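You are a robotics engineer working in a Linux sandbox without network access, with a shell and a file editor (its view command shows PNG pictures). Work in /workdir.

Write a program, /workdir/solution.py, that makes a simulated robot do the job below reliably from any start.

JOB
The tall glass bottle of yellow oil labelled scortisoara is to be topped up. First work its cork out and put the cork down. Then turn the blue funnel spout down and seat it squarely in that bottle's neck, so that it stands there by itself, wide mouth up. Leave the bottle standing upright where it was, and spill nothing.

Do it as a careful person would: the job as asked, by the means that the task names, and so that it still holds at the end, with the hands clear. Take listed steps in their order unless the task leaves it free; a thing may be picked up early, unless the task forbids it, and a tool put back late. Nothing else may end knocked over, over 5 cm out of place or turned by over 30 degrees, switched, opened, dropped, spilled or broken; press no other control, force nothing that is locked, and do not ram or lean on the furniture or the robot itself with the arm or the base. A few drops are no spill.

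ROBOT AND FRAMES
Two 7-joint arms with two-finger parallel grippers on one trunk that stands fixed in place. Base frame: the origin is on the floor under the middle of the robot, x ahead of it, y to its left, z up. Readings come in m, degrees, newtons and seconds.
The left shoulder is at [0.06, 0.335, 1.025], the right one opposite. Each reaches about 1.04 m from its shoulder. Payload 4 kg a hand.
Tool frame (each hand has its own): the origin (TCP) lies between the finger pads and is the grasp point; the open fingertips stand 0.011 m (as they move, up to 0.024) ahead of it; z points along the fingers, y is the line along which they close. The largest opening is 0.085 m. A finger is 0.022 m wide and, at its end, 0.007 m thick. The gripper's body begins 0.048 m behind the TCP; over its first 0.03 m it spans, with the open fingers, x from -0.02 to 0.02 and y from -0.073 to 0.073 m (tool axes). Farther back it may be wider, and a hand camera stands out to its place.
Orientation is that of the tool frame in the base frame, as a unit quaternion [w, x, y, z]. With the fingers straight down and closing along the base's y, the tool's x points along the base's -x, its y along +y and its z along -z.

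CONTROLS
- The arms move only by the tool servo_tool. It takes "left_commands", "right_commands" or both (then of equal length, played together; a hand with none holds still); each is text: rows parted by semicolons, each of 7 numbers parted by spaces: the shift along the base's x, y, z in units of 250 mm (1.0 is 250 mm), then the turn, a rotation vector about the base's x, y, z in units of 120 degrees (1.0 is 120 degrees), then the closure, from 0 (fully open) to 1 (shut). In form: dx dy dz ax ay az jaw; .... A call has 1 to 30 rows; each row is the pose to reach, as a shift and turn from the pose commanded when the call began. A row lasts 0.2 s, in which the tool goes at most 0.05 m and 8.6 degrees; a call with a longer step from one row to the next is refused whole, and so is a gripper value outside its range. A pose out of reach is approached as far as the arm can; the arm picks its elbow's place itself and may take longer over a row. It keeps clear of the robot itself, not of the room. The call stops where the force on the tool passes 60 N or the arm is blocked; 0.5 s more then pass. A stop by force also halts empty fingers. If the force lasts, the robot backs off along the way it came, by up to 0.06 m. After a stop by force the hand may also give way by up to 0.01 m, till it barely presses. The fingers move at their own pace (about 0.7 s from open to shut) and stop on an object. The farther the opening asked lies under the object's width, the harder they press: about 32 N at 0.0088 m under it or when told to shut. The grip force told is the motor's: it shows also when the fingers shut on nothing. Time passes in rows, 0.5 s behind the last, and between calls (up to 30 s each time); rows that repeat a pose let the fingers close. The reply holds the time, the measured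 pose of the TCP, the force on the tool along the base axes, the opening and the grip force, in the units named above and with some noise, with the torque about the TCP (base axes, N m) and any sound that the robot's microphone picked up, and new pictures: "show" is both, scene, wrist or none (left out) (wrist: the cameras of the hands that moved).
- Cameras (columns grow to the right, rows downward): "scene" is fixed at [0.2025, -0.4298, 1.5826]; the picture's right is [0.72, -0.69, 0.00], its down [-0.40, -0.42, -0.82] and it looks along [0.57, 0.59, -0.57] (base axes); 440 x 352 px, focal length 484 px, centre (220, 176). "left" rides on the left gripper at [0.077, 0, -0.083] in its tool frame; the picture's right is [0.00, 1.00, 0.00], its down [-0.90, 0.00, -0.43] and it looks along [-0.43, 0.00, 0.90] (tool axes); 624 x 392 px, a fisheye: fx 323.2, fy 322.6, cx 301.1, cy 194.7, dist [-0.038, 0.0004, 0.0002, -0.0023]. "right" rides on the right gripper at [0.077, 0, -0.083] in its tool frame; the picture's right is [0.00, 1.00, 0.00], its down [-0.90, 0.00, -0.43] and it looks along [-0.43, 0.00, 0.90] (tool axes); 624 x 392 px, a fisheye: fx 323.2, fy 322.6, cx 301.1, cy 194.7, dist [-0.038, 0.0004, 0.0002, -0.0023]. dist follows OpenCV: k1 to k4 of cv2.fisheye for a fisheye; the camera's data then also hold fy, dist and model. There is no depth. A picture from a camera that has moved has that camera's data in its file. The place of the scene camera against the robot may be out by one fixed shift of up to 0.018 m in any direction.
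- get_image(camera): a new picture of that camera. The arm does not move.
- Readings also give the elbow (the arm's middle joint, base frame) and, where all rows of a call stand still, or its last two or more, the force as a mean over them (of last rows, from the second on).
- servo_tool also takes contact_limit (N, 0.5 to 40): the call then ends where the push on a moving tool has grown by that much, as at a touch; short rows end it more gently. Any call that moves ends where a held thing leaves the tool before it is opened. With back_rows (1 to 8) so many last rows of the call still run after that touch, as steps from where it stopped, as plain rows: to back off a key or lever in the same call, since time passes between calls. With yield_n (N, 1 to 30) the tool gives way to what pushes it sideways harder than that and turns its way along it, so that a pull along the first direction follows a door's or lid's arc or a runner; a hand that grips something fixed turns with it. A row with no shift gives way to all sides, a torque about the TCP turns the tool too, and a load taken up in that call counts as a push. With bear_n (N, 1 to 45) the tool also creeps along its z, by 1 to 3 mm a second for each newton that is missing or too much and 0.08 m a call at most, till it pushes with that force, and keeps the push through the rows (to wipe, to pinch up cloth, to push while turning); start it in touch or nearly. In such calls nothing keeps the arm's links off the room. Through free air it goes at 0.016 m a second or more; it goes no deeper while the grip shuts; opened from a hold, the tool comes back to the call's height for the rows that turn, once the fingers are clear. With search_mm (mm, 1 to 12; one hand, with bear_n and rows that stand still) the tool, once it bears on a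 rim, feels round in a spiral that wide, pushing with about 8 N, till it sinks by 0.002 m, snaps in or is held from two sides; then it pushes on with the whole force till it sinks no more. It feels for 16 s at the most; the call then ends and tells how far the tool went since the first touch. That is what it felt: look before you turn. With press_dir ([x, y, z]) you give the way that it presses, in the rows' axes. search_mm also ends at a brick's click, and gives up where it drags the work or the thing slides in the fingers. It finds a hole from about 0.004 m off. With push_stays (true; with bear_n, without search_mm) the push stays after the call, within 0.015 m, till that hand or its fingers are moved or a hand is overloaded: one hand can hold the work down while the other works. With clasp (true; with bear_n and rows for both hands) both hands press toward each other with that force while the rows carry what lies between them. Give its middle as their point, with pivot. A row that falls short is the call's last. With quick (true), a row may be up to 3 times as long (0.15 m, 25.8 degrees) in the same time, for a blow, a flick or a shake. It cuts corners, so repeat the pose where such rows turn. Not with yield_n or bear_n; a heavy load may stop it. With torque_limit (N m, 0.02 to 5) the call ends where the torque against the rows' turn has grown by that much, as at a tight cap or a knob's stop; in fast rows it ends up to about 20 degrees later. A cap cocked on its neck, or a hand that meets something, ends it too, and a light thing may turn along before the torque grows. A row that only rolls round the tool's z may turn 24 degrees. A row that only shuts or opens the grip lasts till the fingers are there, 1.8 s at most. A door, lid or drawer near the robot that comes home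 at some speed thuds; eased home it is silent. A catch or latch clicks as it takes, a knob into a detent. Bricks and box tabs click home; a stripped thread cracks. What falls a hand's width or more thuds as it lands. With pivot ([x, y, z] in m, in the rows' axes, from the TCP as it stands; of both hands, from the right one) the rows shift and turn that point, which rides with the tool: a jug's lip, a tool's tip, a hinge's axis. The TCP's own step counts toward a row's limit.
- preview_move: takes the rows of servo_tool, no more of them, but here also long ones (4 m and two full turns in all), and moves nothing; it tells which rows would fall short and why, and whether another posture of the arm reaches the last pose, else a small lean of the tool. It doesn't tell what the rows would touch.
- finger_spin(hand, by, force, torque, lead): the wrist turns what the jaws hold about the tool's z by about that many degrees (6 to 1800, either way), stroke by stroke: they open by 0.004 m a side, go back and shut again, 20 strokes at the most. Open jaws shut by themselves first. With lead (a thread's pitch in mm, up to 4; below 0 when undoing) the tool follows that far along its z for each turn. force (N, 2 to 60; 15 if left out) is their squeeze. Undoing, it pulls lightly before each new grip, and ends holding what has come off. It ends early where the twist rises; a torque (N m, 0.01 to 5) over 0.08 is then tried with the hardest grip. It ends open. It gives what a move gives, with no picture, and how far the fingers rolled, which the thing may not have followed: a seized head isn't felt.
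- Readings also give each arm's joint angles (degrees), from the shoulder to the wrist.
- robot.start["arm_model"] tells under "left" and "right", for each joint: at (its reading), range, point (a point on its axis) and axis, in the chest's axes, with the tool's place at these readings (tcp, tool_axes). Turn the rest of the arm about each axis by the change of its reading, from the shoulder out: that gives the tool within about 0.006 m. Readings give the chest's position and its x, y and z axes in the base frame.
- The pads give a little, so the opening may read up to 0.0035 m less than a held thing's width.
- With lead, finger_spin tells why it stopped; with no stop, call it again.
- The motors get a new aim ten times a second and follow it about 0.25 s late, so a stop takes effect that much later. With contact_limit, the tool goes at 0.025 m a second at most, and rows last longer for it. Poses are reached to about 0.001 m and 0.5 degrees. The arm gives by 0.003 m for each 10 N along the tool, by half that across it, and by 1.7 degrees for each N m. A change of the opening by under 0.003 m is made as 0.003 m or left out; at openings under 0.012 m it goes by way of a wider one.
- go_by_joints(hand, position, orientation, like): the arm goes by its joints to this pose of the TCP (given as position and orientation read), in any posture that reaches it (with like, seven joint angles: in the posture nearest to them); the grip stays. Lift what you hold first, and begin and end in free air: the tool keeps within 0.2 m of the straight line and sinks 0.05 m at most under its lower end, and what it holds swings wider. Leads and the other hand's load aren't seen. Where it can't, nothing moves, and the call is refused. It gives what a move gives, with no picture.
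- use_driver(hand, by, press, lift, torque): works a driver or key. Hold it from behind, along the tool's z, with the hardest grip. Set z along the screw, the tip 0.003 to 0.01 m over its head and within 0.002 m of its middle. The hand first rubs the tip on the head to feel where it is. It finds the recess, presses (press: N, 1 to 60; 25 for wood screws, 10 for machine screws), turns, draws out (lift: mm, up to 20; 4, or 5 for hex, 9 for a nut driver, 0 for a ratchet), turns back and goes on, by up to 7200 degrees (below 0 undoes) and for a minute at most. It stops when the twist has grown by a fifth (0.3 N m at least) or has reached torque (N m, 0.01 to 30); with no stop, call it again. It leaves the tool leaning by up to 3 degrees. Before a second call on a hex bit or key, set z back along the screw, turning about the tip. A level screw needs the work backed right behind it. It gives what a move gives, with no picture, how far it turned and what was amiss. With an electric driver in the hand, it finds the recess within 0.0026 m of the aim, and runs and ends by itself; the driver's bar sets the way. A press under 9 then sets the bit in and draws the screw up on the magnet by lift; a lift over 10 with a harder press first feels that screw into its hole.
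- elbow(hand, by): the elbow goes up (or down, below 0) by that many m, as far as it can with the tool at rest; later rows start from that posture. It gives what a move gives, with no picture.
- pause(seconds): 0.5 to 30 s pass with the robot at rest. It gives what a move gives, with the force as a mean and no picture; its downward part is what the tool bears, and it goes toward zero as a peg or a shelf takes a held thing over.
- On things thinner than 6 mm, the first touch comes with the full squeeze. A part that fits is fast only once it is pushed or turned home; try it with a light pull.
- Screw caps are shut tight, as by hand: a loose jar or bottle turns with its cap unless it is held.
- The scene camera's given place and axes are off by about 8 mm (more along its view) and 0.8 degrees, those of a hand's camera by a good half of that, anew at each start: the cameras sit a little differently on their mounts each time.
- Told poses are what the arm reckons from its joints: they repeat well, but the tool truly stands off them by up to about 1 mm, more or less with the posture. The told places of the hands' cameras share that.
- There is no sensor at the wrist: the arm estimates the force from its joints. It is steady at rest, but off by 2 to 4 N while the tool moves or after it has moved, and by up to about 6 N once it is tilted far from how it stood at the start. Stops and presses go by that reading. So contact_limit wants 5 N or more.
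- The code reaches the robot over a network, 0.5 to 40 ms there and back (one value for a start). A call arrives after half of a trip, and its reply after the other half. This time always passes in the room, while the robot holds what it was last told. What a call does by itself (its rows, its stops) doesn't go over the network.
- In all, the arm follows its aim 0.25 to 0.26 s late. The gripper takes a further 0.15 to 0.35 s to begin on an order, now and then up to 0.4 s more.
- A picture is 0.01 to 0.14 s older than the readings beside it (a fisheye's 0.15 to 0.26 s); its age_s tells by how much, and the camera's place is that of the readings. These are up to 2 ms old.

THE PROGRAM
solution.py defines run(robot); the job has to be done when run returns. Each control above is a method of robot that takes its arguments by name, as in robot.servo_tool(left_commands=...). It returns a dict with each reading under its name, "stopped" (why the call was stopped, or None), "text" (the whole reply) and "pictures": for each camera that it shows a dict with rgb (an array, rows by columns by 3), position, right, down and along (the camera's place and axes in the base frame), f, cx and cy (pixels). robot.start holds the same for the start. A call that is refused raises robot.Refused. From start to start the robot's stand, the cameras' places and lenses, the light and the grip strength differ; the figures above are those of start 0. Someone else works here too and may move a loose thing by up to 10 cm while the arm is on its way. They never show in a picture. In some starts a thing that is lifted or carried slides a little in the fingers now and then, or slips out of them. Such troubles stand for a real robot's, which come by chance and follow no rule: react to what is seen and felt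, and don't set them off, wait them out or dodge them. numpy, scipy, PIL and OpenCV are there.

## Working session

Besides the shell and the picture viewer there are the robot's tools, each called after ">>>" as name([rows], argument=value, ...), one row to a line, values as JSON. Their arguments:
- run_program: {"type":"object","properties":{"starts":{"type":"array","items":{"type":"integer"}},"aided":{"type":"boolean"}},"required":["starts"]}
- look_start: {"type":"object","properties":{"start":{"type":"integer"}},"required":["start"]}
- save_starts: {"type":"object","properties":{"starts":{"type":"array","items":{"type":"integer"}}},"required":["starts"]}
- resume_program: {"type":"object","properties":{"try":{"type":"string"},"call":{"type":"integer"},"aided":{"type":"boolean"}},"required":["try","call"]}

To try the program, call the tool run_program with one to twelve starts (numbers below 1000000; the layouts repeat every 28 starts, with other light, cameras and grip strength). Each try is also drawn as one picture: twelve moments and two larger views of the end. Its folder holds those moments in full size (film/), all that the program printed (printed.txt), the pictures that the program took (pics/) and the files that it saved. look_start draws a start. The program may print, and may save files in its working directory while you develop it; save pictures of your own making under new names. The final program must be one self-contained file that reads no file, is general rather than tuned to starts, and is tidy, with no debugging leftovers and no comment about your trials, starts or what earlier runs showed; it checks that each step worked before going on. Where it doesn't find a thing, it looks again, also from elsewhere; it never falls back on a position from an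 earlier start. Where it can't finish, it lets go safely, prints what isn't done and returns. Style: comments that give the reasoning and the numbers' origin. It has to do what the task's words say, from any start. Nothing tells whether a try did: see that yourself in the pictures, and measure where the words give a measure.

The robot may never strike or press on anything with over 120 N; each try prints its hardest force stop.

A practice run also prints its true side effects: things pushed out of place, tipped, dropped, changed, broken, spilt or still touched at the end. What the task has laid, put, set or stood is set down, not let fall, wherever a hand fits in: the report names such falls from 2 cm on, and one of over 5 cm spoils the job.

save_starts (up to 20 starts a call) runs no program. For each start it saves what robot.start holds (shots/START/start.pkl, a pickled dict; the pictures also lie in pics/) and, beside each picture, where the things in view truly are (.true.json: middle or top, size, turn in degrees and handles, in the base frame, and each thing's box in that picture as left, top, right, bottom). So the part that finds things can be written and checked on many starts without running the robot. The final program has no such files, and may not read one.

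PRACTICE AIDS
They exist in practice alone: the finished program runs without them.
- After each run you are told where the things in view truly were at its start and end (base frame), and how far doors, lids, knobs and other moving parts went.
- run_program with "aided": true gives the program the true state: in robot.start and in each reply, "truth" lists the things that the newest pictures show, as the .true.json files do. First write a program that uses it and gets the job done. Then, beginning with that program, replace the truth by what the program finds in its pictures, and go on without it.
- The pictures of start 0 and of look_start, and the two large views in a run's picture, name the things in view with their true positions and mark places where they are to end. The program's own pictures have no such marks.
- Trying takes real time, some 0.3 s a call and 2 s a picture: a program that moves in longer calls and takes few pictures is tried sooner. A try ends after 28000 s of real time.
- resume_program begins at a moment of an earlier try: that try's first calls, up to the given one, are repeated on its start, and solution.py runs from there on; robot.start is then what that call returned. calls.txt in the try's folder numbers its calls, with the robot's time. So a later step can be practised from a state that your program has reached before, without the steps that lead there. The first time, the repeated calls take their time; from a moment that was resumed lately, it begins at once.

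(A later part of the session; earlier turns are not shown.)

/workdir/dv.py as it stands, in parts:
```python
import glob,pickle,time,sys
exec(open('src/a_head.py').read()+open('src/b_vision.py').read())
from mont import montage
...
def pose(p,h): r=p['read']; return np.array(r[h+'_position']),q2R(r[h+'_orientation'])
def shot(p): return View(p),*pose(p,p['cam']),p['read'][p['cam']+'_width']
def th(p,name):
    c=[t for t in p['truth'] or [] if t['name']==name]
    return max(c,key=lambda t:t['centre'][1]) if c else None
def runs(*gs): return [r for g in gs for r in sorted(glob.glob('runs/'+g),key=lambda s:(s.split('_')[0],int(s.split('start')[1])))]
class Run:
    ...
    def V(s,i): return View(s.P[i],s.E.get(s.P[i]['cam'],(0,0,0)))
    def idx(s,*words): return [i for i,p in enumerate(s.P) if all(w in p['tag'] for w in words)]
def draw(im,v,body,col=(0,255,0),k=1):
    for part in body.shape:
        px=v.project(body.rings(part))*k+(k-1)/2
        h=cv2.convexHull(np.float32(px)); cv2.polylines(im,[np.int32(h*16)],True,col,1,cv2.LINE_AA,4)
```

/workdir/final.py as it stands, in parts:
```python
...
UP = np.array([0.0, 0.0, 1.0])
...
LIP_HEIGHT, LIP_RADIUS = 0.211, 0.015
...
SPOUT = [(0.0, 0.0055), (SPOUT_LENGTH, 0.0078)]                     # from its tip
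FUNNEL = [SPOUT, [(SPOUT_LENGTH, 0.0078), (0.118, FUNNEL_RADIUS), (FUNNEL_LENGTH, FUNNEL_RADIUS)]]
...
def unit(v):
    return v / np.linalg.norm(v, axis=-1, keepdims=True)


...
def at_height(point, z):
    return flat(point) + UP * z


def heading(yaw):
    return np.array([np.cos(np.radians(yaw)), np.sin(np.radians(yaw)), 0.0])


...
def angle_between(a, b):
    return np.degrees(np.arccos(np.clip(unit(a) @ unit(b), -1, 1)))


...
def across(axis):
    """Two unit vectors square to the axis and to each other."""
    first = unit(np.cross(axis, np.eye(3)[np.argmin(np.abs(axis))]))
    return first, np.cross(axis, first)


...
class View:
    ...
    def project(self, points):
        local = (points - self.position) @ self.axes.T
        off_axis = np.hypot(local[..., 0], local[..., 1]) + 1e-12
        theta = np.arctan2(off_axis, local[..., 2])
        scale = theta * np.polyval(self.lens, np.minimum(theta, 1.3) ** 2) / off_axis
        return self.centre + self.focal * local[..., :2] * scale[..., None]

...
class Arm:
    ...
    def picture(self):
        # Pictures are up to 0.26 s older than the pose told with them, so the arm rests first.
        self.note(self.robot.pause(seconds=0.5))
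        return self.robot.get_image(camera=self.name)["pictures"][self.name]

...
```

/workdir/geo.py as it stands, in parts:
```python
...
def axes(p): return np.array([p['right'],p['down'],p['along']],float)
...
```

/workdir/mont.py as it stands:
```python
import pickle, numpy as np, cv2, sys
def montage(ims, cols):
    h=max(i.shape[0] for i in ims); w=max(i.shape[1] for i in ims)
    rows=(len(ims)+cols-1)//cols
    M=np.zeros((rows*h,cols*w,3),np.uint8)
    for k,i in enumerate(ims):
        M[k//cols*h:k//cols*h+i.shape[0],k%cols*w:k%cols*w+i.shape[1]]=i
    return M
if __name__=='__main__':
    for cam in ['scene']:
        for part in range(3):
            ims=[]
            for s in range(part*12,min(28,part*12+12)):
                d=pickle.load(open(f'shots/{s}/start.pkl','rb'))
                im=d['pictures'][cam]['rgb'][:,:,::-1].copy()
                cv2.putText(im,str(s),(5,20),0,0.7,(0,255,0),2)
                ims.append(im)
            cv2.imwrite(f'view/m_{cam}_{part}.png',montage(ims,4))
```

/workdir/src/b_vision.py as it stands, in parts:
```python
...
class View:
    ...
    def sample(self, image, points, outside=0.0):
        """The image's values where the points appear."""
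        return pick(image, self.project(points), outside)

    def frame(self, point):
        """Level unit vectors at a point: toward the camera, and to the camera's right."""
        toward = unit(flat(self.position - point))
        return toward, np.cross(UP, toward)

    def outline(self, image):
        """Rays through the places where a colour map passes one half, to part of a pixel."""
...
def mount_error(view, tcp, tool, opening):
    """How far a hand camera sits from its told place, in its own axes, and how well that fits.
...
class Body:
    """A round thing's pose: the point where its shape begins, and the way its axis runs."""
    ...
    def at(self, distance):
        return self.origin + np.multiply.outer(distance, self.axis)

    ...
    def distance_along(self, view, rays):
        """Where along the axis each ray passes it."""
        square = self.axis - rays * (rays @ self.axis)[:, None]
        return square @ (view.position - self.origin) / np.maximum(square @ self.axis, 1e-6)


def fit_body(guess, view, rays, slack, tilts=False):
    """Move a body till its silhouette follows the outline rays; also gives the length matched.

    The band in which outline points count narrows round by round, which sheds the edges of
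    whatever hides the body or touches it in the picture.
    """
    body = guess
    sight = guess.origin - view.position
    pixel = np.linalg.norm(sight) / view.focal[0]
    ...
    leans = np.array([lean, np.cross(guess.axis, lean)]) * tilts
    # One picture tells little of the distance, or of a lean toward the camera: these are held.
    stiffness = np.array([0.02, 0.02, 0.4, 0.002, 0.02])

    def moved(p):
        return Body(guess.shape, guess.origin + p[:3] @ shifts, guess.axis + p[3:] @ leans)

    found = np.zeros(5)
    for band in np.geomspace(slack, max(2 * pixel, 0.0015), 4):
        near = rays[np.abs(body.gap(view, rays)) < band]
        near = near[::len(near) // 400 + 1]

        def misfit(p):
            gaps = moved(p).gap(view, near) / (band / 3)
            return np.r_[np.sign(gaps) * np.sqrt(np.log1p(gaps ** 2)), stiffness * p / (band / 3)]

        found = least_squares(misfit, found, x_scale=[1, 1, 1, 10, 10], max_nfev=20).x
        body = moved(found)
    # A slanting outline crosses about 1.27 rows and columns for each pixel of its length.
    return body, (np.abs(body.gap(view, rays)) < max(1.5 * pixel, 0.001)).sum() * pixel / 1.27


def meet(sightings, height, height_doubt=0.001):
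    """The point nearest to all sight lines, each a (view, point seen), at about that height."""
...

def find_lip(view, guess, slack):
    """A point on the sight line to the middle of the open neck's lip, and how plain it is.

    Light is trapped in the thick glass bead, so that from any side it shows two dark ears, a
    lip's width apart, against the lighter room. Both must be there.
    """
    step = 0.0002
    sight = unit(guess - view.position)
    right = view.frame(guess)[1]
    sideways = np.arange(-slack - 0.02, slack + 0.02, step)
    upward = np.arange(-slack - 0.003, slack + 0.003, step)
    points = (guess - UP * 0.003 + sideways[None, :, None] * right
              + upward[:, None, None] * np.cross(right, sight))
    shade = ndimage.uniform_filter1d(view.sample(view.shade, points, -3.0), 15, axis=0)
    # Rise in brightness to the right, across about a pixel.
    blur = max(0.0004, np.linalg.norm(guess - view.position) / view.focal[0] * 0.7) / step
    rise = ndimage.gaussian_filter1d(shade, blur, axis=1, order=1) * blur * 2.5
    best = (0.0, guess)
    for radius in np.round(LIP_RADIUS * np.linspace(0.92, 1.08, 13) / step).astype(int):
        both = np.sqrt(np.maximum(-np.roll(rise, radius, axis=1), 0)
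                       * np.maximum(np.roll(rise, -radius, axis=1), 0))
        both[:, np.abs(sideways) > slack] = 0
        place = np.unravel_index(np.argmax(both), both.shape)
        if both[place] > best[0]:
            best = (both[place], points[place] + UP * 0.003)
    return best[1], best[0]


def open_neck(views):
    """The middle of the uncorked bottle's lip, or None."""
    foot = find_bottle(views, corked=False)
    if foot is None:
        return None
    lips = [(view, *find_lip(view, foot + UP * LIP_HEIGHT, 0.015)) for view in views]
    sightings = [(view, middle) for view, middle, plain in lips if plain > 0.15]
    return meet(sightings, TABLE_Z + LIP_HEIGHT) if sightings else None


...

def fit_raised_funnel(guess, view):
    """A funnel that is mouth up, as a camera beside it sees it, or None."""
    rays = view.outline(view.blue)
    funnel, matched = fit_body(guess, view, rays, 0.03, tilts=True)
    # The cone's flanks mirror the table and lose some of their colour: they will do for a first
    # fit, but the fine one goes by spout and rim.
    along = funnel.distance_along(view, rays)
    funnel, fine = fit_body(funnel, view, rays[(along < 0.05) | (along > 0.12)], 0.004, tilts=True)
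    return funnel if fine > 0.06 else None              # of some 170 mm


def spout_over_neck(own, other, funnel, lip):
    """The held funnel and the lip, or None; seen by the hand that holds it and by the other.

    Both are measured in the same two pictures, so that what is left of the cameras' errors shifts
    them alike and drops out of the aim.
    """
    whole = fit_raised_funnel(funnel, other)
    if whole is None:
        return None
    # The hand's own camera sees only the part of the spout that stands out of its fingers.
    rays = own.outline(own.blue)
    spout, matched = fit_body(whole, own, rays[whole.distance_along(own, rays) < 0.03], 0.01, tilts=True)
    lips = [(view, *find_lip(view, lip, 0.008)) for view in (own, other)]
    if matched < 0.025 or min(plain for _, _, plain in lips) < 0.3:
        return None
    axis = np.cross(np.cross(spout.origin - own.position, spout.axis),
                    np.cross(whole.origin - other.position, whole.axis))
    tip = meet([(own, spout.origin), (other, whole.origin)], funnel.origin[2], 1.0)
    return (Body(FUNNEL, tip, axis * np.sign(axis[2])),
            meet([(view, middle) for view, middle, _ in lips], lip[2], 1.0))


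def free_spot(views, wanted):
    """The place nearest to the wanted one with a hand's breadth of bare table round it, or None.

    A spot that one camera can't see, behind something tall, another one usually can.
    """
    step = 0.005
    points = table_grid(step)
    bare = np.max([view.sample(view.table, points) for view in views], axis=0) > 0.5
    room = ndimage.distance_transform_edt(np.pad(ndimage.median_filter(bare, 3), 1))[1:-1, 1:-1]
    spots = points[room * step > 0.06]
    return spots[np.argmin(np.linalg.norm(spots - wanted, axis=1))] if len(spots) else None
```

View /workdir/view/v.png

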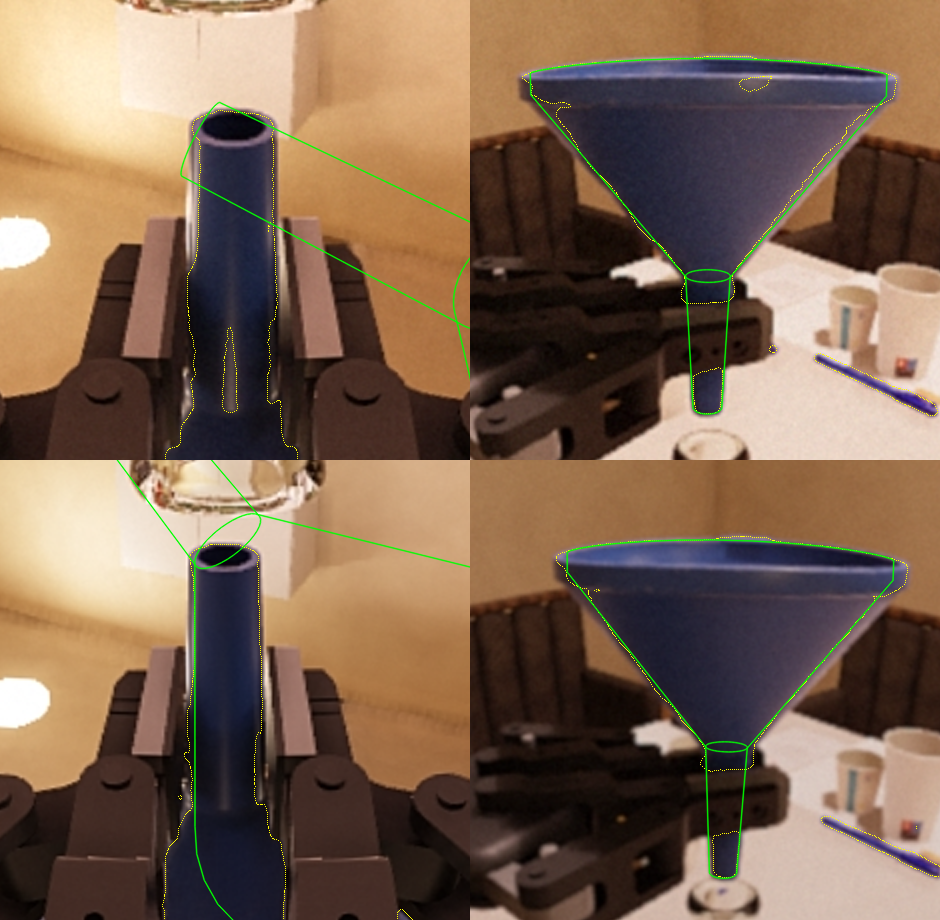

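```bash
cd /workdir && python3 - <<'E'
s=open('src/b_vision.py').read()
old=s[s.index("    # The hand's own camera sees only the part of the spout that stands out of its fingers.\n    rays = own"):s.index("def free_spot")]
new='''    # The pads keep the spout in the plane between them, which tells the distance and the lean
    # that the other camera can't see.
    closing, sight = own.axes[0], whole.origin - other.position
    axis = np.cross(closing, np.cross(sight, whole.axis))
    tip = whole.origin + sight * ((funnel.origin - whole.origin) @ closing) / (sight @ closing)
    held = Body(FUNNEL, tip, axis * np.sign(axis[2]))
    # The hand's own camera sees only the part of the spout that stands out of its fingers.
    rays = own.outline(own.blue)
    spout, matched = fit_body(held, own, rays[held.distance_along(own, rays) < 0.03], 0.01)
    lips = [(view, *find_lip(view, lip, 0.008)) for view in (own, other)]
    if matched < 0.025 or min(plain for _, _, plain in lips) < 0.3:
        return None
    return (Body(FUNNEL, meet([(own, spout.origin), (other, whole.origin)], tip[2], 1.0), held.axis),
            meet([(view, middle) for view, middle, _ in lips], lip[2], 1.0))


'''
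s=s.replace(old,new)
open('src/b_vision.py','w').write(s)
E
cat > t1.py <<'E'
from dv import *
rng=np.random.default_rng(0); A=[]
for r in runs('012*','013*'):
 R=Run(r); P=R.P
 for i in R.idx('aim_funnel<seat','left')[:2]:
  tf=th(P[i],'funnel'); tip=np.array(tf['centre'])-.01*heading(tf['yaw'])-UP*.0625; lip=at_height(th(P[i+1],'oil bottle')['centre'],.961)
  tcp,ax=pose(P[i],'left'); V=R.V(i),R.V(i+1); res=[]
  for sl,sh,ti in ((0,0,0),(.01,.004,0),(-.01,-.004,0),(0,0,15),(0,0,-15)):
    T=Rotation.from_rotvec(ax[:,1]*ti,degrees=True).as_matrix()
    out=spout_over_neck(*V,Body(FUNNEL,tcp+T@ax@[.038,0,.005]+sl*UP+sh*ax[:,2],T@UP),lip+[-.003,.002,0])
    res.append('None' if out is None else str((out[0].origin-tip-out[1]+lip)*1e3)+'%.1f'%angle_between(out[0].axis,UP))
    if out and sl==ti==0: A.append((out[0].origin-tip-out[1]+lip)*1e3)
  print(r[5:].ljust(12),tf['tilt'],*res)
print(np.mean(A,0),np.std(A,0))
E
time python3 t1.py
```

```text
012_start3   179 None None None None None
012_start3   179 [-0.3  1.3  1.4]0.2 [-0.4  1.3  1.4]0.2 [-0.3  1.3  1.5]0.2 None [-0.3  1.3  1.5]0.2
012_start11  180 [ 0.7  0.2  1.0]0.1 [ 0.4  0.2  0.7]0.2 [ 0.4  0.2  0.7]0.1 [ 0.7  0.2  1.0]0.1 [ 0.4  0.2  0.7]0.1
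012_start11  180 [ 0.5  0.6  0.2]0.2 None [ 0.6  0.5  0.3]0.2 [ 0.2  0.6  0.0]0.2 [ 0.4  0.6  0.2]0.2
013_start3   180 [ 1.2  0.1  0.6]0.1 [ 1.2  0.1  0.6]0.1 [ 1.2  0.1  0.6]0.1 [ 1.2  0.1  0.6]0.1 [ 1.1  0.1  0.6]0.1
013_start3   180 [ 0.6 -0.4  1.3]0.2 [ 0.6 -0.4  1.3]0.2 [ 0.6 -0.4  1.3]0.2 [ 0.6 -0.4  1.3]0.2 [ 0.6 -0.4  1.3]0.2
013_start13  180 [ 1.4 -0.3  1.0]0.7 [ 1.4 -0.3  1.0]0.7 [ 1.4 -0.3  1.0]0.7 [ 1.4 -0.3  1.0]0.7 [ 1.4 -0.3  1.0]0.7
013_start13  180 [ 2.3 -0.7  1.2]0.6 [-2.0  0.4 -2.0]0.9 [ 2.3 -0.7  1.2]0.6 [-1.7  0.4 -1.8]0.9 [-1.9  0.4 -1.9]0.9
013_start14  179 [ 0.5  1.3  2.9]0.2 [ 0.5  1.3  2.9]0.2 [ 0.5  1.3  2.8]0.2 [ 0.5  1.3  2.9]0.2 [ 0.5  1.3  2.9]0.2
013_start14  178 [-2.9 -1.1  4.5]3.2 [-2.9 -1.2  4.5]3.2 [-2.8 -1.2  4.5]3.2 [-2.9 -1.2  4.5]3.2 [-2.9 -1.2  4.5]3.2
013_start15  179 [ 0.9  1.3  0.3]0.7 [-3.3  2.4 -3.0]0.5 [ 0.9  1.3  0.4]0.7 [-3.3  2.3 -3.0]0.5 [-3.3  2.4 -3.0]0.5
013_start15  179 [ 1.6  1.4  0.4]0.6 [ 1.5  1.4  0.3]0.6 [ 1.6  1.4  0.4]0.6 [ 1.5  1.4  0.3]0.6 [ 1.6  1.4  0.4]0.6
013_start16  180 [ 0.9 -0.9  1.2]0.0 [ 0.8 -0.9  1.1]0.1 [ 0.9 -0.9  1.2]0.0 [ 0.9 -0.9  1.2]0.0 [ 0.9 -0.9  1.1]0.0
013_start16  180 [ 0.6  0.4 -0.2]0.1 [ 0.6  0.4 -0.2]0.1 [ 0.7  0.4 -0.2]0.1 [ 0.7  0.4 -0.2]0.1 [ 0.6  0.4 -0.2]0.1
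013_start17  180 [ 1.1  0.1  0.3]0.6 [ 1.1  0.1  0.3]0.6 [ 1.1  0.1  0.3]0.6 [ 1.1  0.1  0.3]0.6 [ 1.1  0.1  0.3]0.6
013_start17  180 [ 0.8  0.3  0.5]0.6 [ 0.9  0.3  0.5]0.7 [ 1.6  0.1  0.9]0.7 [ 0.8  0.3  0.4]0.6 [ 0.9  0.3  0.5]0.7
013_start18  180 [-0.8  0.1  3.3]0.0 [-0.8  0.1  3.3]0.0 [-0.8  0.1  3.3]0.0 [-0.8  0.1  3.3]0.0 [-0.8  0.1  3.3]0.0
013_start18  180 [-0.9  0.1  3.0]0.0 [-0.9  0.1  3.0]0.0 [-0.9  0.1  3.0]0.0 [-0.9  0.1  3.0]0.0 [-0.9  0.1  3.0]0.0
013_start19  179 [-0.8  0.5  0.3]1.3 [-0.8  0.6  0.3]1.3 [-0.8  0.6  0.3]1.3 [-0.8  0.6  0.3]1.3 [-0.8  0.5  0.3]1.3
013_start19  179 [-0.8  0.4  0.8]1.5 [-0.8  0.4  0.8]1.5 [-0.7  0.4  0.9]1.5 [-0.7  0.4  0.8]1.5 [-0.7  0.4  0.9]1.5
[ 0.3  0.2  1.3] [ 1.1  0.7  1.2]
real	0m36.233s
user	0m35.877s
sys	0m0.531s
```

```bash
cd /workdir && cat > t1.py <<'E'
from dv import *
ims=[]
for r,n in (('013_start13',1),('013_start15',0),('012_start3',0)):
  R=Run('runs/'+r); P=R.P; i=R.idx('aim_funnel<seat','left')[n]
  for sl,sh in ((0,0),(.01,.004)):
    tcp,ax=pose(P[i],'left'); own,other=R.V(i),R.V(i+1); g=Body(FUNNEL,tcp+ax@[.038,0,.005]+sl*UP+sh*ax[:,2],UP)
    rays=other.outline(other.blue); f1,m1=fit_body(g,other,rays,.03,True); al=f1.distance_along(other,rays); f2,m2=fit_body(f1,other,rays[(al<.05)|(al>.12)],.004,True)
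    print(r,m1,m2,(f1.origin-g.origin)*1e3,(f2.origin-g.origin)*1e3)
    k=3; im=cv2.resize(P[i+1]['rgb'][:,:,::-1],None,fx=k,fy=k,interpolation=cv2.INTER_CUBIC)
    for x,y in other.project(other.position+rays)*k+1: cv2.circle(im,(int(x),int(y)),0,(0,255,255),-1)
    draw(im,other,f1,(0,0,255),k=k);draw(im,other,f2,k=k); ims.append(im[0:230*k,195*k:410*k])
cv2.imwrite('view/v.png',montage(ims,3))
E
python3 t1.py
```

```text
013_start13 0.2842990551814484 0.16461973957665738 [ 2.0  0.8  5.1] [ 4.3  4.3  2.4]
013_start13 0.2902836746649986 0.13932738352946647 [-4.5  1.1 -7.4] [-9.5 -3.5 -8.4]
013_start15 0.3242660984788118 0.16979265610129823 [ 1.2  1.3  3.7] [ 2.6  2.9  2.3]
013_start15 0.32486013685049897 0.14184794130423192 [-6.9 -0.7 -8.3] [-10.9  -4.7  -8.9]
012_start3 0.17073837992881655 0.054908500239511944 [-0.1  1.4  2.0] [ 1.1  2.3  1.8]
012_start3 0.17290149732810847 0.037713463825204845 [-8.5 -2.0 -5.5] [-7.5 -1.0 -3.2]
```

View /workdir/view/v.png

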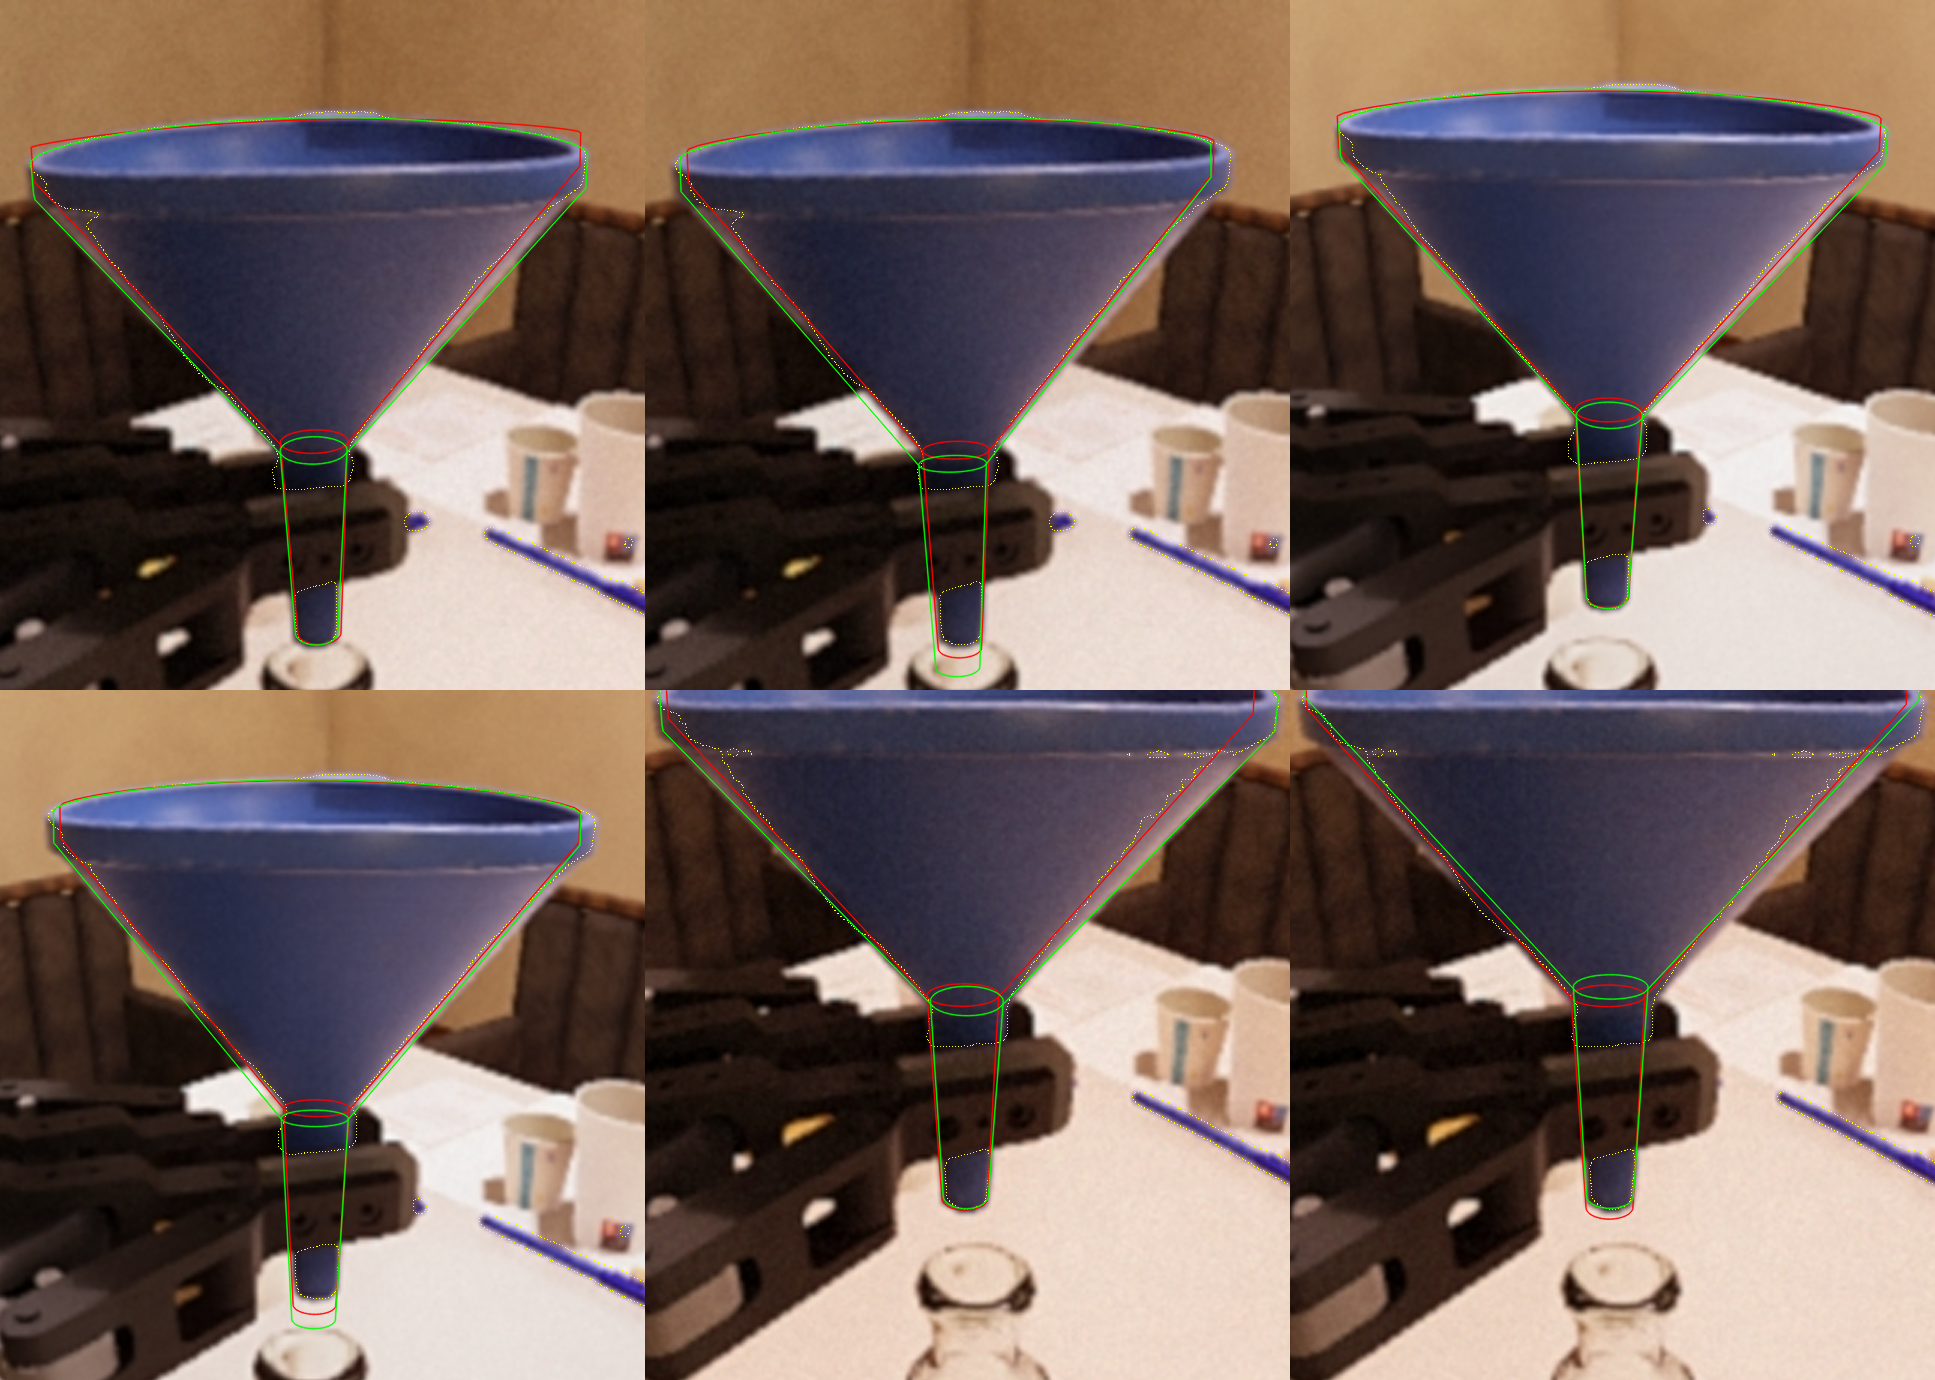

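```bash
cd /workdir && python3 - <<'E'
s=open('src/b_vision.py').read()
old=s[s.index("def fit_body"):s.index("    for band in np.geomspace")]
new='''def fit_body(guess, view, rays, slack, leans=False):
    """Move a body till its silhouette follows the outline rays; also gives the length matched.

    It moves across the line of sight, and either leans sideways or, unwillingly, comes nearer or
    farther: one picture tells no more. The band in which outline points count narrows round by
    round, which sheds the edges of whatever hides the body or touches it in the picture.
    """
    body = guess
    sight = guess.origin - view.position
    pixel = np.linalg.norm(sight) / view.focal[0]
    shifts = np.array([*across(unit(sight)), unit(sight) * (not leans)])
    lean = unit(np.cross(guess.axis, sight)) * 10 * leans
    stiffness = np.array([0.02, 0.02, 0.02 if leans else 0.4])

    def moved(p):
        return Body(guess.shape, guess.origin + p @ shifts, guess.axis + p[2] * lean)

    found = np.zeros(3)
'''
s=s.replace(old,new).replace("x_scale=[1, 1, 1, 10, 10], max_nfev=20","x_scale=0.01, max_nfev=20")
old=s[s.index("def fit_raised_funnel"):s.index("def spout_over_neck")]
new='''def fit_raised_funnel(guess, view):
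    """A funnel that is mouth up, as a camera beside it sees it, or None."""
    rays = view.outline(view.blue)
    funnel, _ = fit_body(guess, view, rays, 0.03, leans=True)
    # The cone's flanks mirror the table and lose some of their colour: they will do for a first
    # fit, but the fine one goes by spout and rim.
    along = funnel.distance_along(view, rays)
    funnel, matched = fit_body(funnel, view, rays[(along < 0.05) | (along > 0.12)], 0.006, leans=True)
    return funnel if matched > 0.06 else None           # of some 170 mm


def fit_tip(funnel, view, length):
    """A point on the sight line to the spout's tip, from that much of the spout's end, or None."""
    rays = view.outline(view.blue)
    spout = Body([SPOUT], funnel.origin, funnel.axis)
    for slack in (0.01, 0.003):
        spout, matched = fit_body(spout, view, rays[spout.distance_along(view, rays) < length], slack)
    return spout.origin if matched > 2 * length else None


'''
s=s.replace(old,new)
old=s[s.index("    # The hand's own camera sees only the part of the spout that stands out of its fingers.\n    rays = own"):s.index("def free_spot")]
new='''    # The fingers hide all but the spout's end; the hand's own camera sees more of it, from below.
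    tips = [(own, fit_tip(held, own, 0.012)), (other, fit_tip(held, other, 0.006))]
    lips = [(view, find_lip(view, lip, 0.008)) for view in (own, other)]
    if any(point is None for _, point in tips + lips):
        return None
    return Body(FUNNEL, meet(tips, tip[2], 1.0), held.axis), meet(lips, lip[2], 1.0)


'''
s=s.replace(old,new)
s=s.replace('''"""A point on the sight line to the middle of the open neck's lip, and how plain it is.''','''"""A point on the sight line to the middle of the open neck's lip, or None.''')
s=s.replace("    best = (0.0, guess)\n","    best = (0.3, None)                                  # ears make 0.6 to 1.0\n").replace("    return best[1], best[0]\n","    return best[1]\n")
s=s.replace('''    lips = [(view, *find_lip(view, foot + UP * LIP_HEIGHT, 0.015)) for view in views]
    sightings = [(view, middle) for view, middle, plain in lips if plain > 0.15]
''','''    lips = [(view, find_lip(view, foot + UP * LIP_HEIGHT, 0.015)) for view in views]
    sightings = [(view, middle) for view, middle in lips if middle is not None]
''')
open('src/b_vision.py','w').write(s)
E
cat > t1.py <<'E'
from dv import *
rng=np.random.default_rng(0); A=[]
for r in runs('011*','012*','013*'):
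 R=Run(r); P=R.P
 if '011' in r: R.E={'left':mount_error(*shot(P[3]))[0],'right':mount_error(*shot(P[4]))[0]}; I=[12 if 'start11' in r else 10]
 else: I=R.idx('aim_funnel<seat','left')[:2]; print([(lambda x: x is not None and ((x-at_height(th(P[i],'oil bottle')['centre'],.961))*1e3))(open_neck([R.V(i)])) for i in R.idx('search<aim')[:1]])
 for i in I:
  tf=th(P[i],'funnel'); tip=np.array(tf['centre'])-.01*heading(tf['yaw'])-UP*.0625; lip=at_height(th(P[i+1],'oil bottle')['centre'],.961)
  tcp,ax=pose(P[i],'left'); V=R.V(i),R.V(i+1); res=[]
  for sl,sh,ti in ((0,0,0),(.01,.004,0),(-.01,-.004,0),(0,0,15),(0,0,-15)):
    T=Rotation.from_rotvec(ax[:,1]*ti,degrees=True).as_matrix()
    out=spout_over_neck(*V,Body(FUNNEL,tcp+T@ax@[.038,0,.005]+sl*UP+sh*ax[:,2],T@UP),lip+[-.003,.002,0])
    res.append('None' if out is None else str((out[0].origin-tip-out[1]+lip)*1e3)+'%.1f'%angle_between(out[0].axis,UP))
    if out and sl==ti==0: A.append((out[0].origin-tip-out[1]+lip)*1e3)
  print(r[5:].ljust(12),tf['tilt'],*res)
print(np.mean(A,0),np.std(A,0))
E
time python3 t1.py
```

```text
011_start0   180 [ 0.5 -0.8  1.8]0.3 [ 0.4 -0.8  1.8]0.2 [ 0.5 -0.7  1.7]0.6 None [ 0.5 -0.7  1.8]1.1
011_start2   180 [ 1.4  0.5  1.4]0.0 [ 1.4  0.5  1.4]0.2 [ 1.4  0.5  1.4]0.3 [ 4.2 -1.2  2.5]1.5 [ 1.4  0.5  1.4]0.7
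011_start3   180 [ 1.9 -1.1  0.9]0.7 [ 1.9 -1.1  0.9]0.8 [ 2.0 -1.0  0.8]0.4 None [ 2.0 -1.0  0.8]0.2
011_start4   180 [ 3.1 -1.4  0.8]0.4 [ 3.1 -1.5  0.8]0.1 [ 1.4 -0.3  0.2]0.1 [ 3.0 -1.5  0.8]0.5 [ 1.3 -0.3  0.2]0.4
011_start5   180 None None [ 0.3 -0.9  1.9]0.2 None [ 0.3 -1.0  1.9]0.7
011_start6   180 [ 0.2  0.8  3.6]0.2 [ 0.2  0.8  3.6]0.2 [ 0.3  0.7  3.6]0.2 None [ 0.3  0.6  3.6]0.2
011_start7   180 [ 8.1 -3.7  3.5]0.6 [ 3.1 -0.8  2.0]0.2 [ 1.0  0.3  1.2]0.2 [ 8.0 -3.7  3.5]0.3 [ 1.0  0.3  1.2]0.1
011_start8   180 None [ 3.0 -4.5 -0.2]0.9 None [ 2.9 -4.4 -0.1]1.1 None
011_start9   180 [ 1.2 -0.8  2.2]0.5 [ 1.2 -0.7  2.2]0.4 [ 1.2 -0.8  2.2]0.4 [ 1.1 -0.7  2.2]0.5 [ 1.2 -0.7  2.2]0.5
011_start10  180 [ 1.4 -0.8  0.9]0.3 [ 1.4 -0.8  0.9]0.4 [ 1.4 -0.8  0.9]0.1 [ 1.3 -0.8  0.9]0.2 [ 1.5 -0.8  0.9]0.1
011_start11  180 [ 0.2  0.5  3.4]0.4 [ 0.2  0.6  3.4]0.1 [ 0.3  0.6  3.3]0.4 None [ 0.2  0.6  3.3]0.2
011_start12  180 [ 1.3 -0.4  1.3]0.3 [ 1.3 -0.4  1.4]0.5 [ 1.4 -0.3  1.3]0.1 None [ 1.4 -0.3  1.3]0.2
[False]
012_start3   179 None None None None [ 1.8  0.1  1.0]0.7
012_start3   179 [ 0.8  1.0  2.2]0.1 [ 0.7  1.0  2.2]0.0 [ 0.8  1.0  2.2]0.1 [ 0.9  0.9  2.2]0.3 [ 0.8  1.0  2.2]0.2
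[array([-2.2, -3.6, -0.0])]
012_start11  180 [ 0.6  0.0  1.1]0.2 [ 0.6  0.0  1.1]0.2 [ 0.7  0.1  1.0]0.1 [ 0.6  0.0  1.0]0.3 [ 0.6  0.0  1.1]0.3
012_start11  180 [ 1.3 -0.0  0.8]0.2 [ 1.2 -0.0  0.8]0.2 [ 1.3  0.1  0.8]0.3 [ 1.3  0.1  0.7]0.4 [ 1.3 -0.0  0.7]0.4
[array([-1.2,  1.9, -0.0])]
013_start3   180 [ 1.4 -0.1  0.9]0.1 [ 1.4 -0.2  0.9]0.1 [ 1.5 -0.0  0.8]0.2 [ 1.4 -0.2  0.9]0.3 [ 1.4 -0.1  0.9]0.2
013_start3   180 [ 0.5 -0.4  1.4]0.1 [ 0.3 -0.4  1.4]0.2 [ 0.5 -0.3  1.3]0.2 [ 0.3 -0.4  1.4]0.3 [ 0.4 -0.3  1.4]0.4
[array([-0.0,  2.1,  0.0])]
013_start13  180 [ 1.7 -0.4  1.2]0.4 [ 1.7 -0.5  1.2]0.6 [ 1.8 -0.4  1.1]0.6 [ 1.7 -0.5  1.2]0.5 [ 1.7 -0.4  1.2]0.7
013_start13  180 [ 2.4 -0.8  1.3]0.4 [ 2.3 -0.8  1.3]0.8 [ 2.4 -0.7  1.3]0.5 [ 2.4 -0.8  1.3]0.9 [ 2.4 -0.8  1.3]1.1
[array([ 0.5,  1.2, -0.0])]
013_start14  179 [ 0.7  1.9  2.8]0.2 [ 0.7  1.8  2.8]0.4 [ 0.7  1.9  2.7]0.2 [ 0.7  1.8  2.9]0.3 [ 0.7  1.8  2.8]0.4
013_start14  178 [-2.5 -1.0  4.6]3.2 [-2.5 -1.0  4.7]3.2 [-2.5 -1.0  4.6]3.1 [-2.5 -1.0  4.6]3.2 [-2.5 -1.0  4.7]3.1
[array([ 6.3,  3.1, -0.0])]
013_start15  179 [ 0.9  1.4  0.3]0.7 [ 0.8  1.4  0.3]0.5 [ 0.9  1.4  0.2]0.5 [ 0.8  1.4  0.3]0.6 [ 0.9  1.4  0.3]0.5
013_start15  179 [ 1.6  1.5  0.3]0.7 [ 1.5  1.5  0.3]0.5 [ 1.6  1.5  0.3]0.6 [ 1.6  1.5  0.3]0.4 [ 1.6  1.5  0.3]0.5
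[array([ 6.3,  5.6,  0.0])]
013_start16  180 [ 1.1 -1.0  1.3]0.1 [ 1.0 -1.0  1.3]0.5 [ 1.2 -1.1  1.3]0.1 [ 0.9 -1.1  1.3]0.2 [ 1.1 -1.0  1.3]0.5
013_start16  180 [ 0.5  0.5 -0.1]0.2 [ 0.5  0.5 -0.1]0.1 [ 0.5  0.6 -0.1]0.0 [ 0.5  0.5 -0.1]0.2 [ 0.5  0.5 -0.1]0.2
[array([-6.2, -4.9, -0.0])]
013_start17  180 [ 1.9 -0.4  0.8]0.4 [ 1.8 -0.4  0.8]0.5 [ 1.9 -0.4  0.8]0.6 [ 1.8 -0.4  0.8]0.7 [ 1.9 -0.4  0.8]0.5
013_start17  180 [ 1.5 -0.1  0.9]0.4 [ 1.5 -0.1  1.0]1.2 [ 2.3 -0.5  1.2]0.7 [ 2.2 -0.5  1.3]0.8 [ 2.2 -0.5  1.2]0.6
[array([-3.7,  1.7,  0.0])]
013_start18  180 [-0.4 -0.1  3.6]0.1 [-0.4 -0.1  3.6]0.1 [-0.4 -0.1  3.5]0.1 [-0.5 -0.2  3.6]0.2 [-0.4 -0.1  3.6]0.1
013_start18  180 [-0.4 -0.0  3.5]0.2 [-0.4  0.1  3.5]0.1 [-0.5 -0.1  3.4]0.2 [-0.4  0.1  3.5]0.1 [-0.4  0.0  3.5]0.1
[array([-1.0, -0.8,  0.0])]
013_start19  179 [-0.8  0.5  0.3]1.1 None [-0.8  0.5  0.3]1.5 None [-0.8  0.4  0.3]0.7
013_start19  179 [-0.7  0.3  0.9]1.2 [-0.8  0.3  0.9]1.3 [-0.7  0.3  0.9]1.6 [-0.9  0.3  0.9]1.7 [-0.8  0.3  0.9]1.1
[ 1.1 -0.2  1.6] [ 1.7  1.0  1.2]
real	0m54.762s
user	0m54.238s
sys	0m0.718s
```

```bash
cd /workdir && python3 - <<'E'
s=open('src/b_vision.py').read()
old=s[s.index("def find_lip"):s.index("def open_neck")]
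new='''def find_band(view, image, guess, radius, slack, slack_up=0.0):
    """A point on the sight line to the middle of a band that is low in the image, or None.

    Both edges must show, about two radii apart and within the slack of the guess.
    """
    step = 0.0002
    right = view.frame(guess)[1]
    sideways = np.arange(-slack - radius - 0.005, slack + radius + 0.005, step)
    upward = np.arange(-slack_up - 0.0016, slack_up + 0.0016, step)
    points = (guess + sideways[None, :, None] * right
              + upward[:, None, None] * np.cross(right, unit(guess - view.position)))
    strips = ndimage.uniform_filter1d(view.sample(image, points), 15, axis=0)[7:-7]     # 3 mm high
    # The rise to the right, across about a pixel.
    blur = max(0.0004, np.linalg.norm(guess - view.position) / view.focal[0] * 0.7) / step
    rise = ndimage.gaussian_filter1d(strips, blur, axis=1, order=1) * blur * 2.5
    plainest, middle = 0.25, None                       # true edges make 0.5 to 1
    for half in range(round((radius - 0.0012) / step), round((radius + 0.0012) / step) + 1):
        both = np.sqrt(np.maximum(-np.roll(rise, half, axis=1), 0)
                       * np.maximum(np.roll(rise, -half, axis=1), 0)) * (np.abs(sideways) < slack)
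        if both.max() > plainest:
            plainest, middle = both.max(), points[7:-7][np.unravel_index(both.argmax(), both.shape)]
    return middle


def find_lip(view, guess, slack):
    """A point on the sight line to the middle of the open neck's lip, or None.

    Light is trapped in the thick glass bead, so that from any side it shows two dark ears, a
    lip's width apart and 3 mm under its top, against the lighter room.
    """
    ears = find_band(view, view.shade, guess - 0.003 * UP, LIP_RADIUS, slack, slack)
    return None if ears is None else ears + 0.003 * UP


'''
s=s.replace(old,new)
old=s[s.index("def fit_tip"):s.index("def spout_over_neck")]
s=s.replace(old,'''def cross_bearing(sightings):
    """Where two sight lines cross as seen from above, at the height of the second."""
    normals = [view.frame(point)[1] for view, point in sightings]
    view, point = sightings[1]
    normals.append(np.cross(normals[1], unit(point - view.position)))
    return np.linalg.solve(normals, [normal @ seen for normal, seen
                                     in zip(normals, (sightings[0][1], point, point))])


''')
old=s[s.index("    # The fingers hide all but the spout's end;"):s.index("def free_spot")]
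new='''    # The fingers hide all but the spout's end, so it is measured 4 mm from its tip.
    ends = [(view, find_band(view, image, held.at(0.004), 0.0055, 0.008))
            for view, image in ((own, OWN(own)), (other, OTHER(other)))]
    lips = [(view, find_lip(view, lip, 0.01)) for view in (own, other)]
    if any(point is None for _, point in ends + lips):
        return None
    return Body(FUNNEL, cross_bearing(ends) - 0.004 * held.axis, held.axis), cross_bearing(lips)


'''
s=s.replace(old,new)
open('src/b_vision.py','w').write(s)
E
cat > t1.py <<'E'
from dv import *
import dv
A=[]
for r in runs('011*','012*','013*'):
 R=Run(r); P=R.P
 if '011' in r: R.E={'left':mount_error(*shot(P[3]))[0],'right':mount_error(*shot(P[4]))[0]}; I=[12 if 'start11' in r else 10]
 else: I=R.idx('aim_funnel<seat','left')[:2]
 for i in I:
  tf=th(P[i],'funnel'); tip=np.array(tf['centre'])-.01*heading(tf['yaw'])-UP*.0625; lip=at_height(th(P[i+1],'oil bottle')['centre'],.961)
  tcp,ax=pose(P[i],'left'); V=R.V(i),R.V(i+1); res=[]; a=[]
  for sl,sh,ti,m in ((0,0,0,0),(0,0,0,1),(.01,.004,0,2),(0,0,15,2),(0,0,-15,2)):
    dv.OWN=[lambda v:-v.blue,lambda v:v.shade,lambda v:-v.blue][m]; dv.OTHER=[lambda v:-v.blue,lambda v:v.shade,lambda v:v.shade][m]
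    T=Rotation.from_rotvec(ax[:,1]*ti,degrees=True).as_matrix()
    out=spout_over_neck(*V,Body(FUNNEL,tcp+T@ax@[.038,0,.005]+sl*UP+sh*ax[:,2],T@UP),lip+[-.003,.002,0])
    res.append('None' if out is None else str((out[0].origin-tip-out[1]+lip)*1e3)+'%.1f'%angle_between(out[0].axis,UP))
    a.append((out[0].origin-tip-out[1]+lip)*1e3 if out and tf['tilt']==180 else [np.nan]*3)
  A.append(a)
  print(r[5:].ljust(12),tf['tilt'],*res)
print(np.nanmean(A,0),np.nanstd(A,0))
E
time python3 t1.py
```

```text
011_start0   180 [ 0.4 -0.8 -2.0]0.3 [-0.1 -0.8 -1.8]0.3 [-0.2 -0.6 -3.9]0.2 None [ 0.3 -0.5  2.1]1.1
011_start2   180 [ 1.2  0.4 -1.4]0.0 [-0.2 -0.2 -0.7]0.0 [ 0.6  0.6 -3.3]0.2 None [ 0.7  0.9  2.6]0.7
011_start3   180 [ 1.0 -0.6  0.3]0.7 [ 0.5 -0.2  0.3]0.7 [ 0.0 -0.6 -1.6]0.8 None [ 0.4 -0.3  4.7]0.2
011_start4   180 [ 0.9 -0.1 -0.2]0.4 [ 0.5  0.1 -0.2]0.4 [ 0.6  0.1 -2.0]0.1 None [ 0.8  0.4  3.9]0.4
011_start5   180 None [-1.2 -1.8 -0.2]0.2 None None [-0.2 -0.8  3.1]0.7
011_start6   180 None None None None [ 0.1  0.4  3.9]0.2
011_start7   180 [ 0.2  0.5 -0.7]0.6 [-0.1  0.4 -0.5]0.6 [-0.1  0.7 -2.7]0.2 None [ 0.1  0.8  2.8]0.1
011_start8   180 [-0.3 -1.0  2.3]0.4 [-0.5 -0.9  2.5]0.4 [-0.7 -1.3 -0.1]0.9 [-0.7 -1.1 -0.5]1.1 [-1.0 -1.3  5.5]0.8
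011_start9   180 None [-0.2 -0.3 -0.1]0.5 [ 0.7  0.4 -2.9]0.4 None [-0.0 -0.4  4.2]0.5
011_start10  180 [ 1.0 -0.4  0.7]0.3 [ 0.5 -0.6  1.0]0.3 [ 0.5 -0.4 -1.3]0.4 None [ 0.6 -0.2  4.4]0.1
011_start11  180 None None None None [ 0.2  0.6  3.9]0.2
011_start12  180 [ 0.3  0.1  0.0]0.3 [-0.3  0.0  0.3]0.3 [-0.1  0.1 -2.1]0.5 None [ 0.1  0.2  3.7]0.2
012_start3   179 None None None None [ 0.7  0.8  1.7]0.7
012_start3   179 [ 0.7  1.1  1.0]0.1 [ 0.6  1.6  1.0]0.1 [ 0.3  1.1 -3.0]0.0 [ 0.2  0.9  7.0]0.3 [ 0.5  1.2  1.2]0.2
012_start11  180 [-0.0 -0.4 -0.1]0.2 [-0.1 -0.2  0.0]0.2 None [ 0.0 -0.0  1.5]0.3 [-0.3 -0.5  0.6]0.3
012_start11  180 [ 0.2 -0.5 -0.3]0.2 [ 0.1  0.0 -0.5]0.2 None [ 0.6  0.2  3.3]0.4 [-0.2 -0.3 -0.1]0.4
013_start3   180 [ 1.0  0.3  0.1]0.1 [ 0.9  0.5 -0.0]0.1 [ 0.5  0.1 -2.6]0.1 [ 0.6  0.0 -4.3]0.3 [ 0.7  0.4 -1.5]0.2
013_start3   180 [ 0.3  0.1 -0.6]0.1 [ 0.0  0.5 -0.7]0.1 [-0.6 -0.1 -3.2]0.2 None [-0.1  0.1 -1.4]0.4
013_start13  180 [ 1.2 -0.0 -0.2]0.4 [ 1.1  0.2 -0.2]0.4 [ 0.7  0.2 -3.2]0.6 [ 0.6  0.0 -4.2]0.5 [ 0.9  0.1 -0.9]0.7
013_start13  180 [ 1.9 -0.3 -0.2]0.4 [ 1.6 -0.0 -0.3]0.4 [ 1.6 -0.3 -3.7]0.8 [ 1.6 -0.2 -0.5]0.9 [ 1.6 -0.2 -0.6]1.1
013_start14  179 [ 1.6  1.6  2.0]0.2 [ 0.9  1.5  2.6]0.2 [ 1.5  1.8 -0.9]0.4 None [ 1.5  1.7  1.1]0.4
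013_start14  178 [-1.5 -1.2  1.0]3.2 [-2.3 -1.6  1.6]3.2 [-2.0 -1.1 -2.7]3.2 [-1.9 -1.1  1.1]3.2 [-1.8 -1.1  0.2]3.1
013_start15  179 [ 0.8  1.5  0.6]0.7 [ 0.3  1.6  1.0]0.7 [ 0.5  1.4 -1.8]0.5 [ 0.3  1.5 -2.3]0.6 [ 0.5  1.7  0.1]0.5
013_start15  179 [ 1.3  1.7  1.2]0.7 [ 0.9  1.5  1.5]0.7 [ 0.8  1.7 -1.7]0.5 [ 1.1  1.6  0.8]0.4 [ 1.0  1.6  0.8]0.5
013_start16  180 [-0.3 -0.4  0.4]0.1 [-0.5 -0.1  0.3]0.1 [-0.5 -0.3 -2.1]0.5 None [-0.6 -0.3 -1.4]0.5
013_start16  180 [ 0.6  0.5 -1.2]0.2 [ 0.5  0.9 -1.4]0.2 [ 0.1  0.7 -4.5]0.1 [ 0.1  0.7 -4.0]0.2 [ 0.1  0.7 -2.1]0.2
013_start17  180 [ 0.9 -0.3 -1.1]0.4 [ 1.4  0.5 -1.8]0.4 None None [ 0.5 -0.1 -1.8]0.5
013_start17  180 [ 1.0 -0.3 -0.6]0.4 [ 1.3  0.7 -1.2]0.4 None [ 0.5 -0.0 -1.3]0.8 [ 0.6 -0.1 -1.1]0.6
013_start18  180 [-0.0 -0.5 -0.3]0.1 [-0.2 -0.4 -0.3]0.1 [-0.7 -0.6 -2.9]0.1 None [-0.3 -0.4 -1.7]0.1
013_start18  180 [-0.2 -0.7 -0.5]0.2 [-0.4 -0.6 -0.4]0.2 [-0.9 -1.2 -2.7]0.1 [-0.2 -0.6 -1.8]0.1 [-0.4 -0.6 -0.9]0.1
013_start19  179 [-1.1  0.6  0.9]1.1 [-1.5  0.4  1.2]1.1 [-1.6  0.3 -1.9]1.3 None [-1.5  0.5  0.3]0.7
013_start19  179 [-1.2  0.5  1.9]1.2 [-2.1  0.2  2.4]1.2 [-1.8  0.2 -0.4]1.3 None [-1.9  0.3  0.3]1.1
[[ 0.6 -0.2 -0.3]
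 [ 0.2 -0.1 -0.3]
 [ 0.1 -0.1 -2.6]
 [ 0.3 -0.1 -1.3]
 [ 0.2 -0.1  1.3]] [[ 0.6  0.4  0.9]
 [ 0.7  0.6  0.9]
 [ 0.6  0.6  1.0]
 [ 0.6  0.5  2.5]
 [ 0.5  0.5  2.5]]
real	0m32.123s
user	0m31.836s
sys	0m0.516s
```

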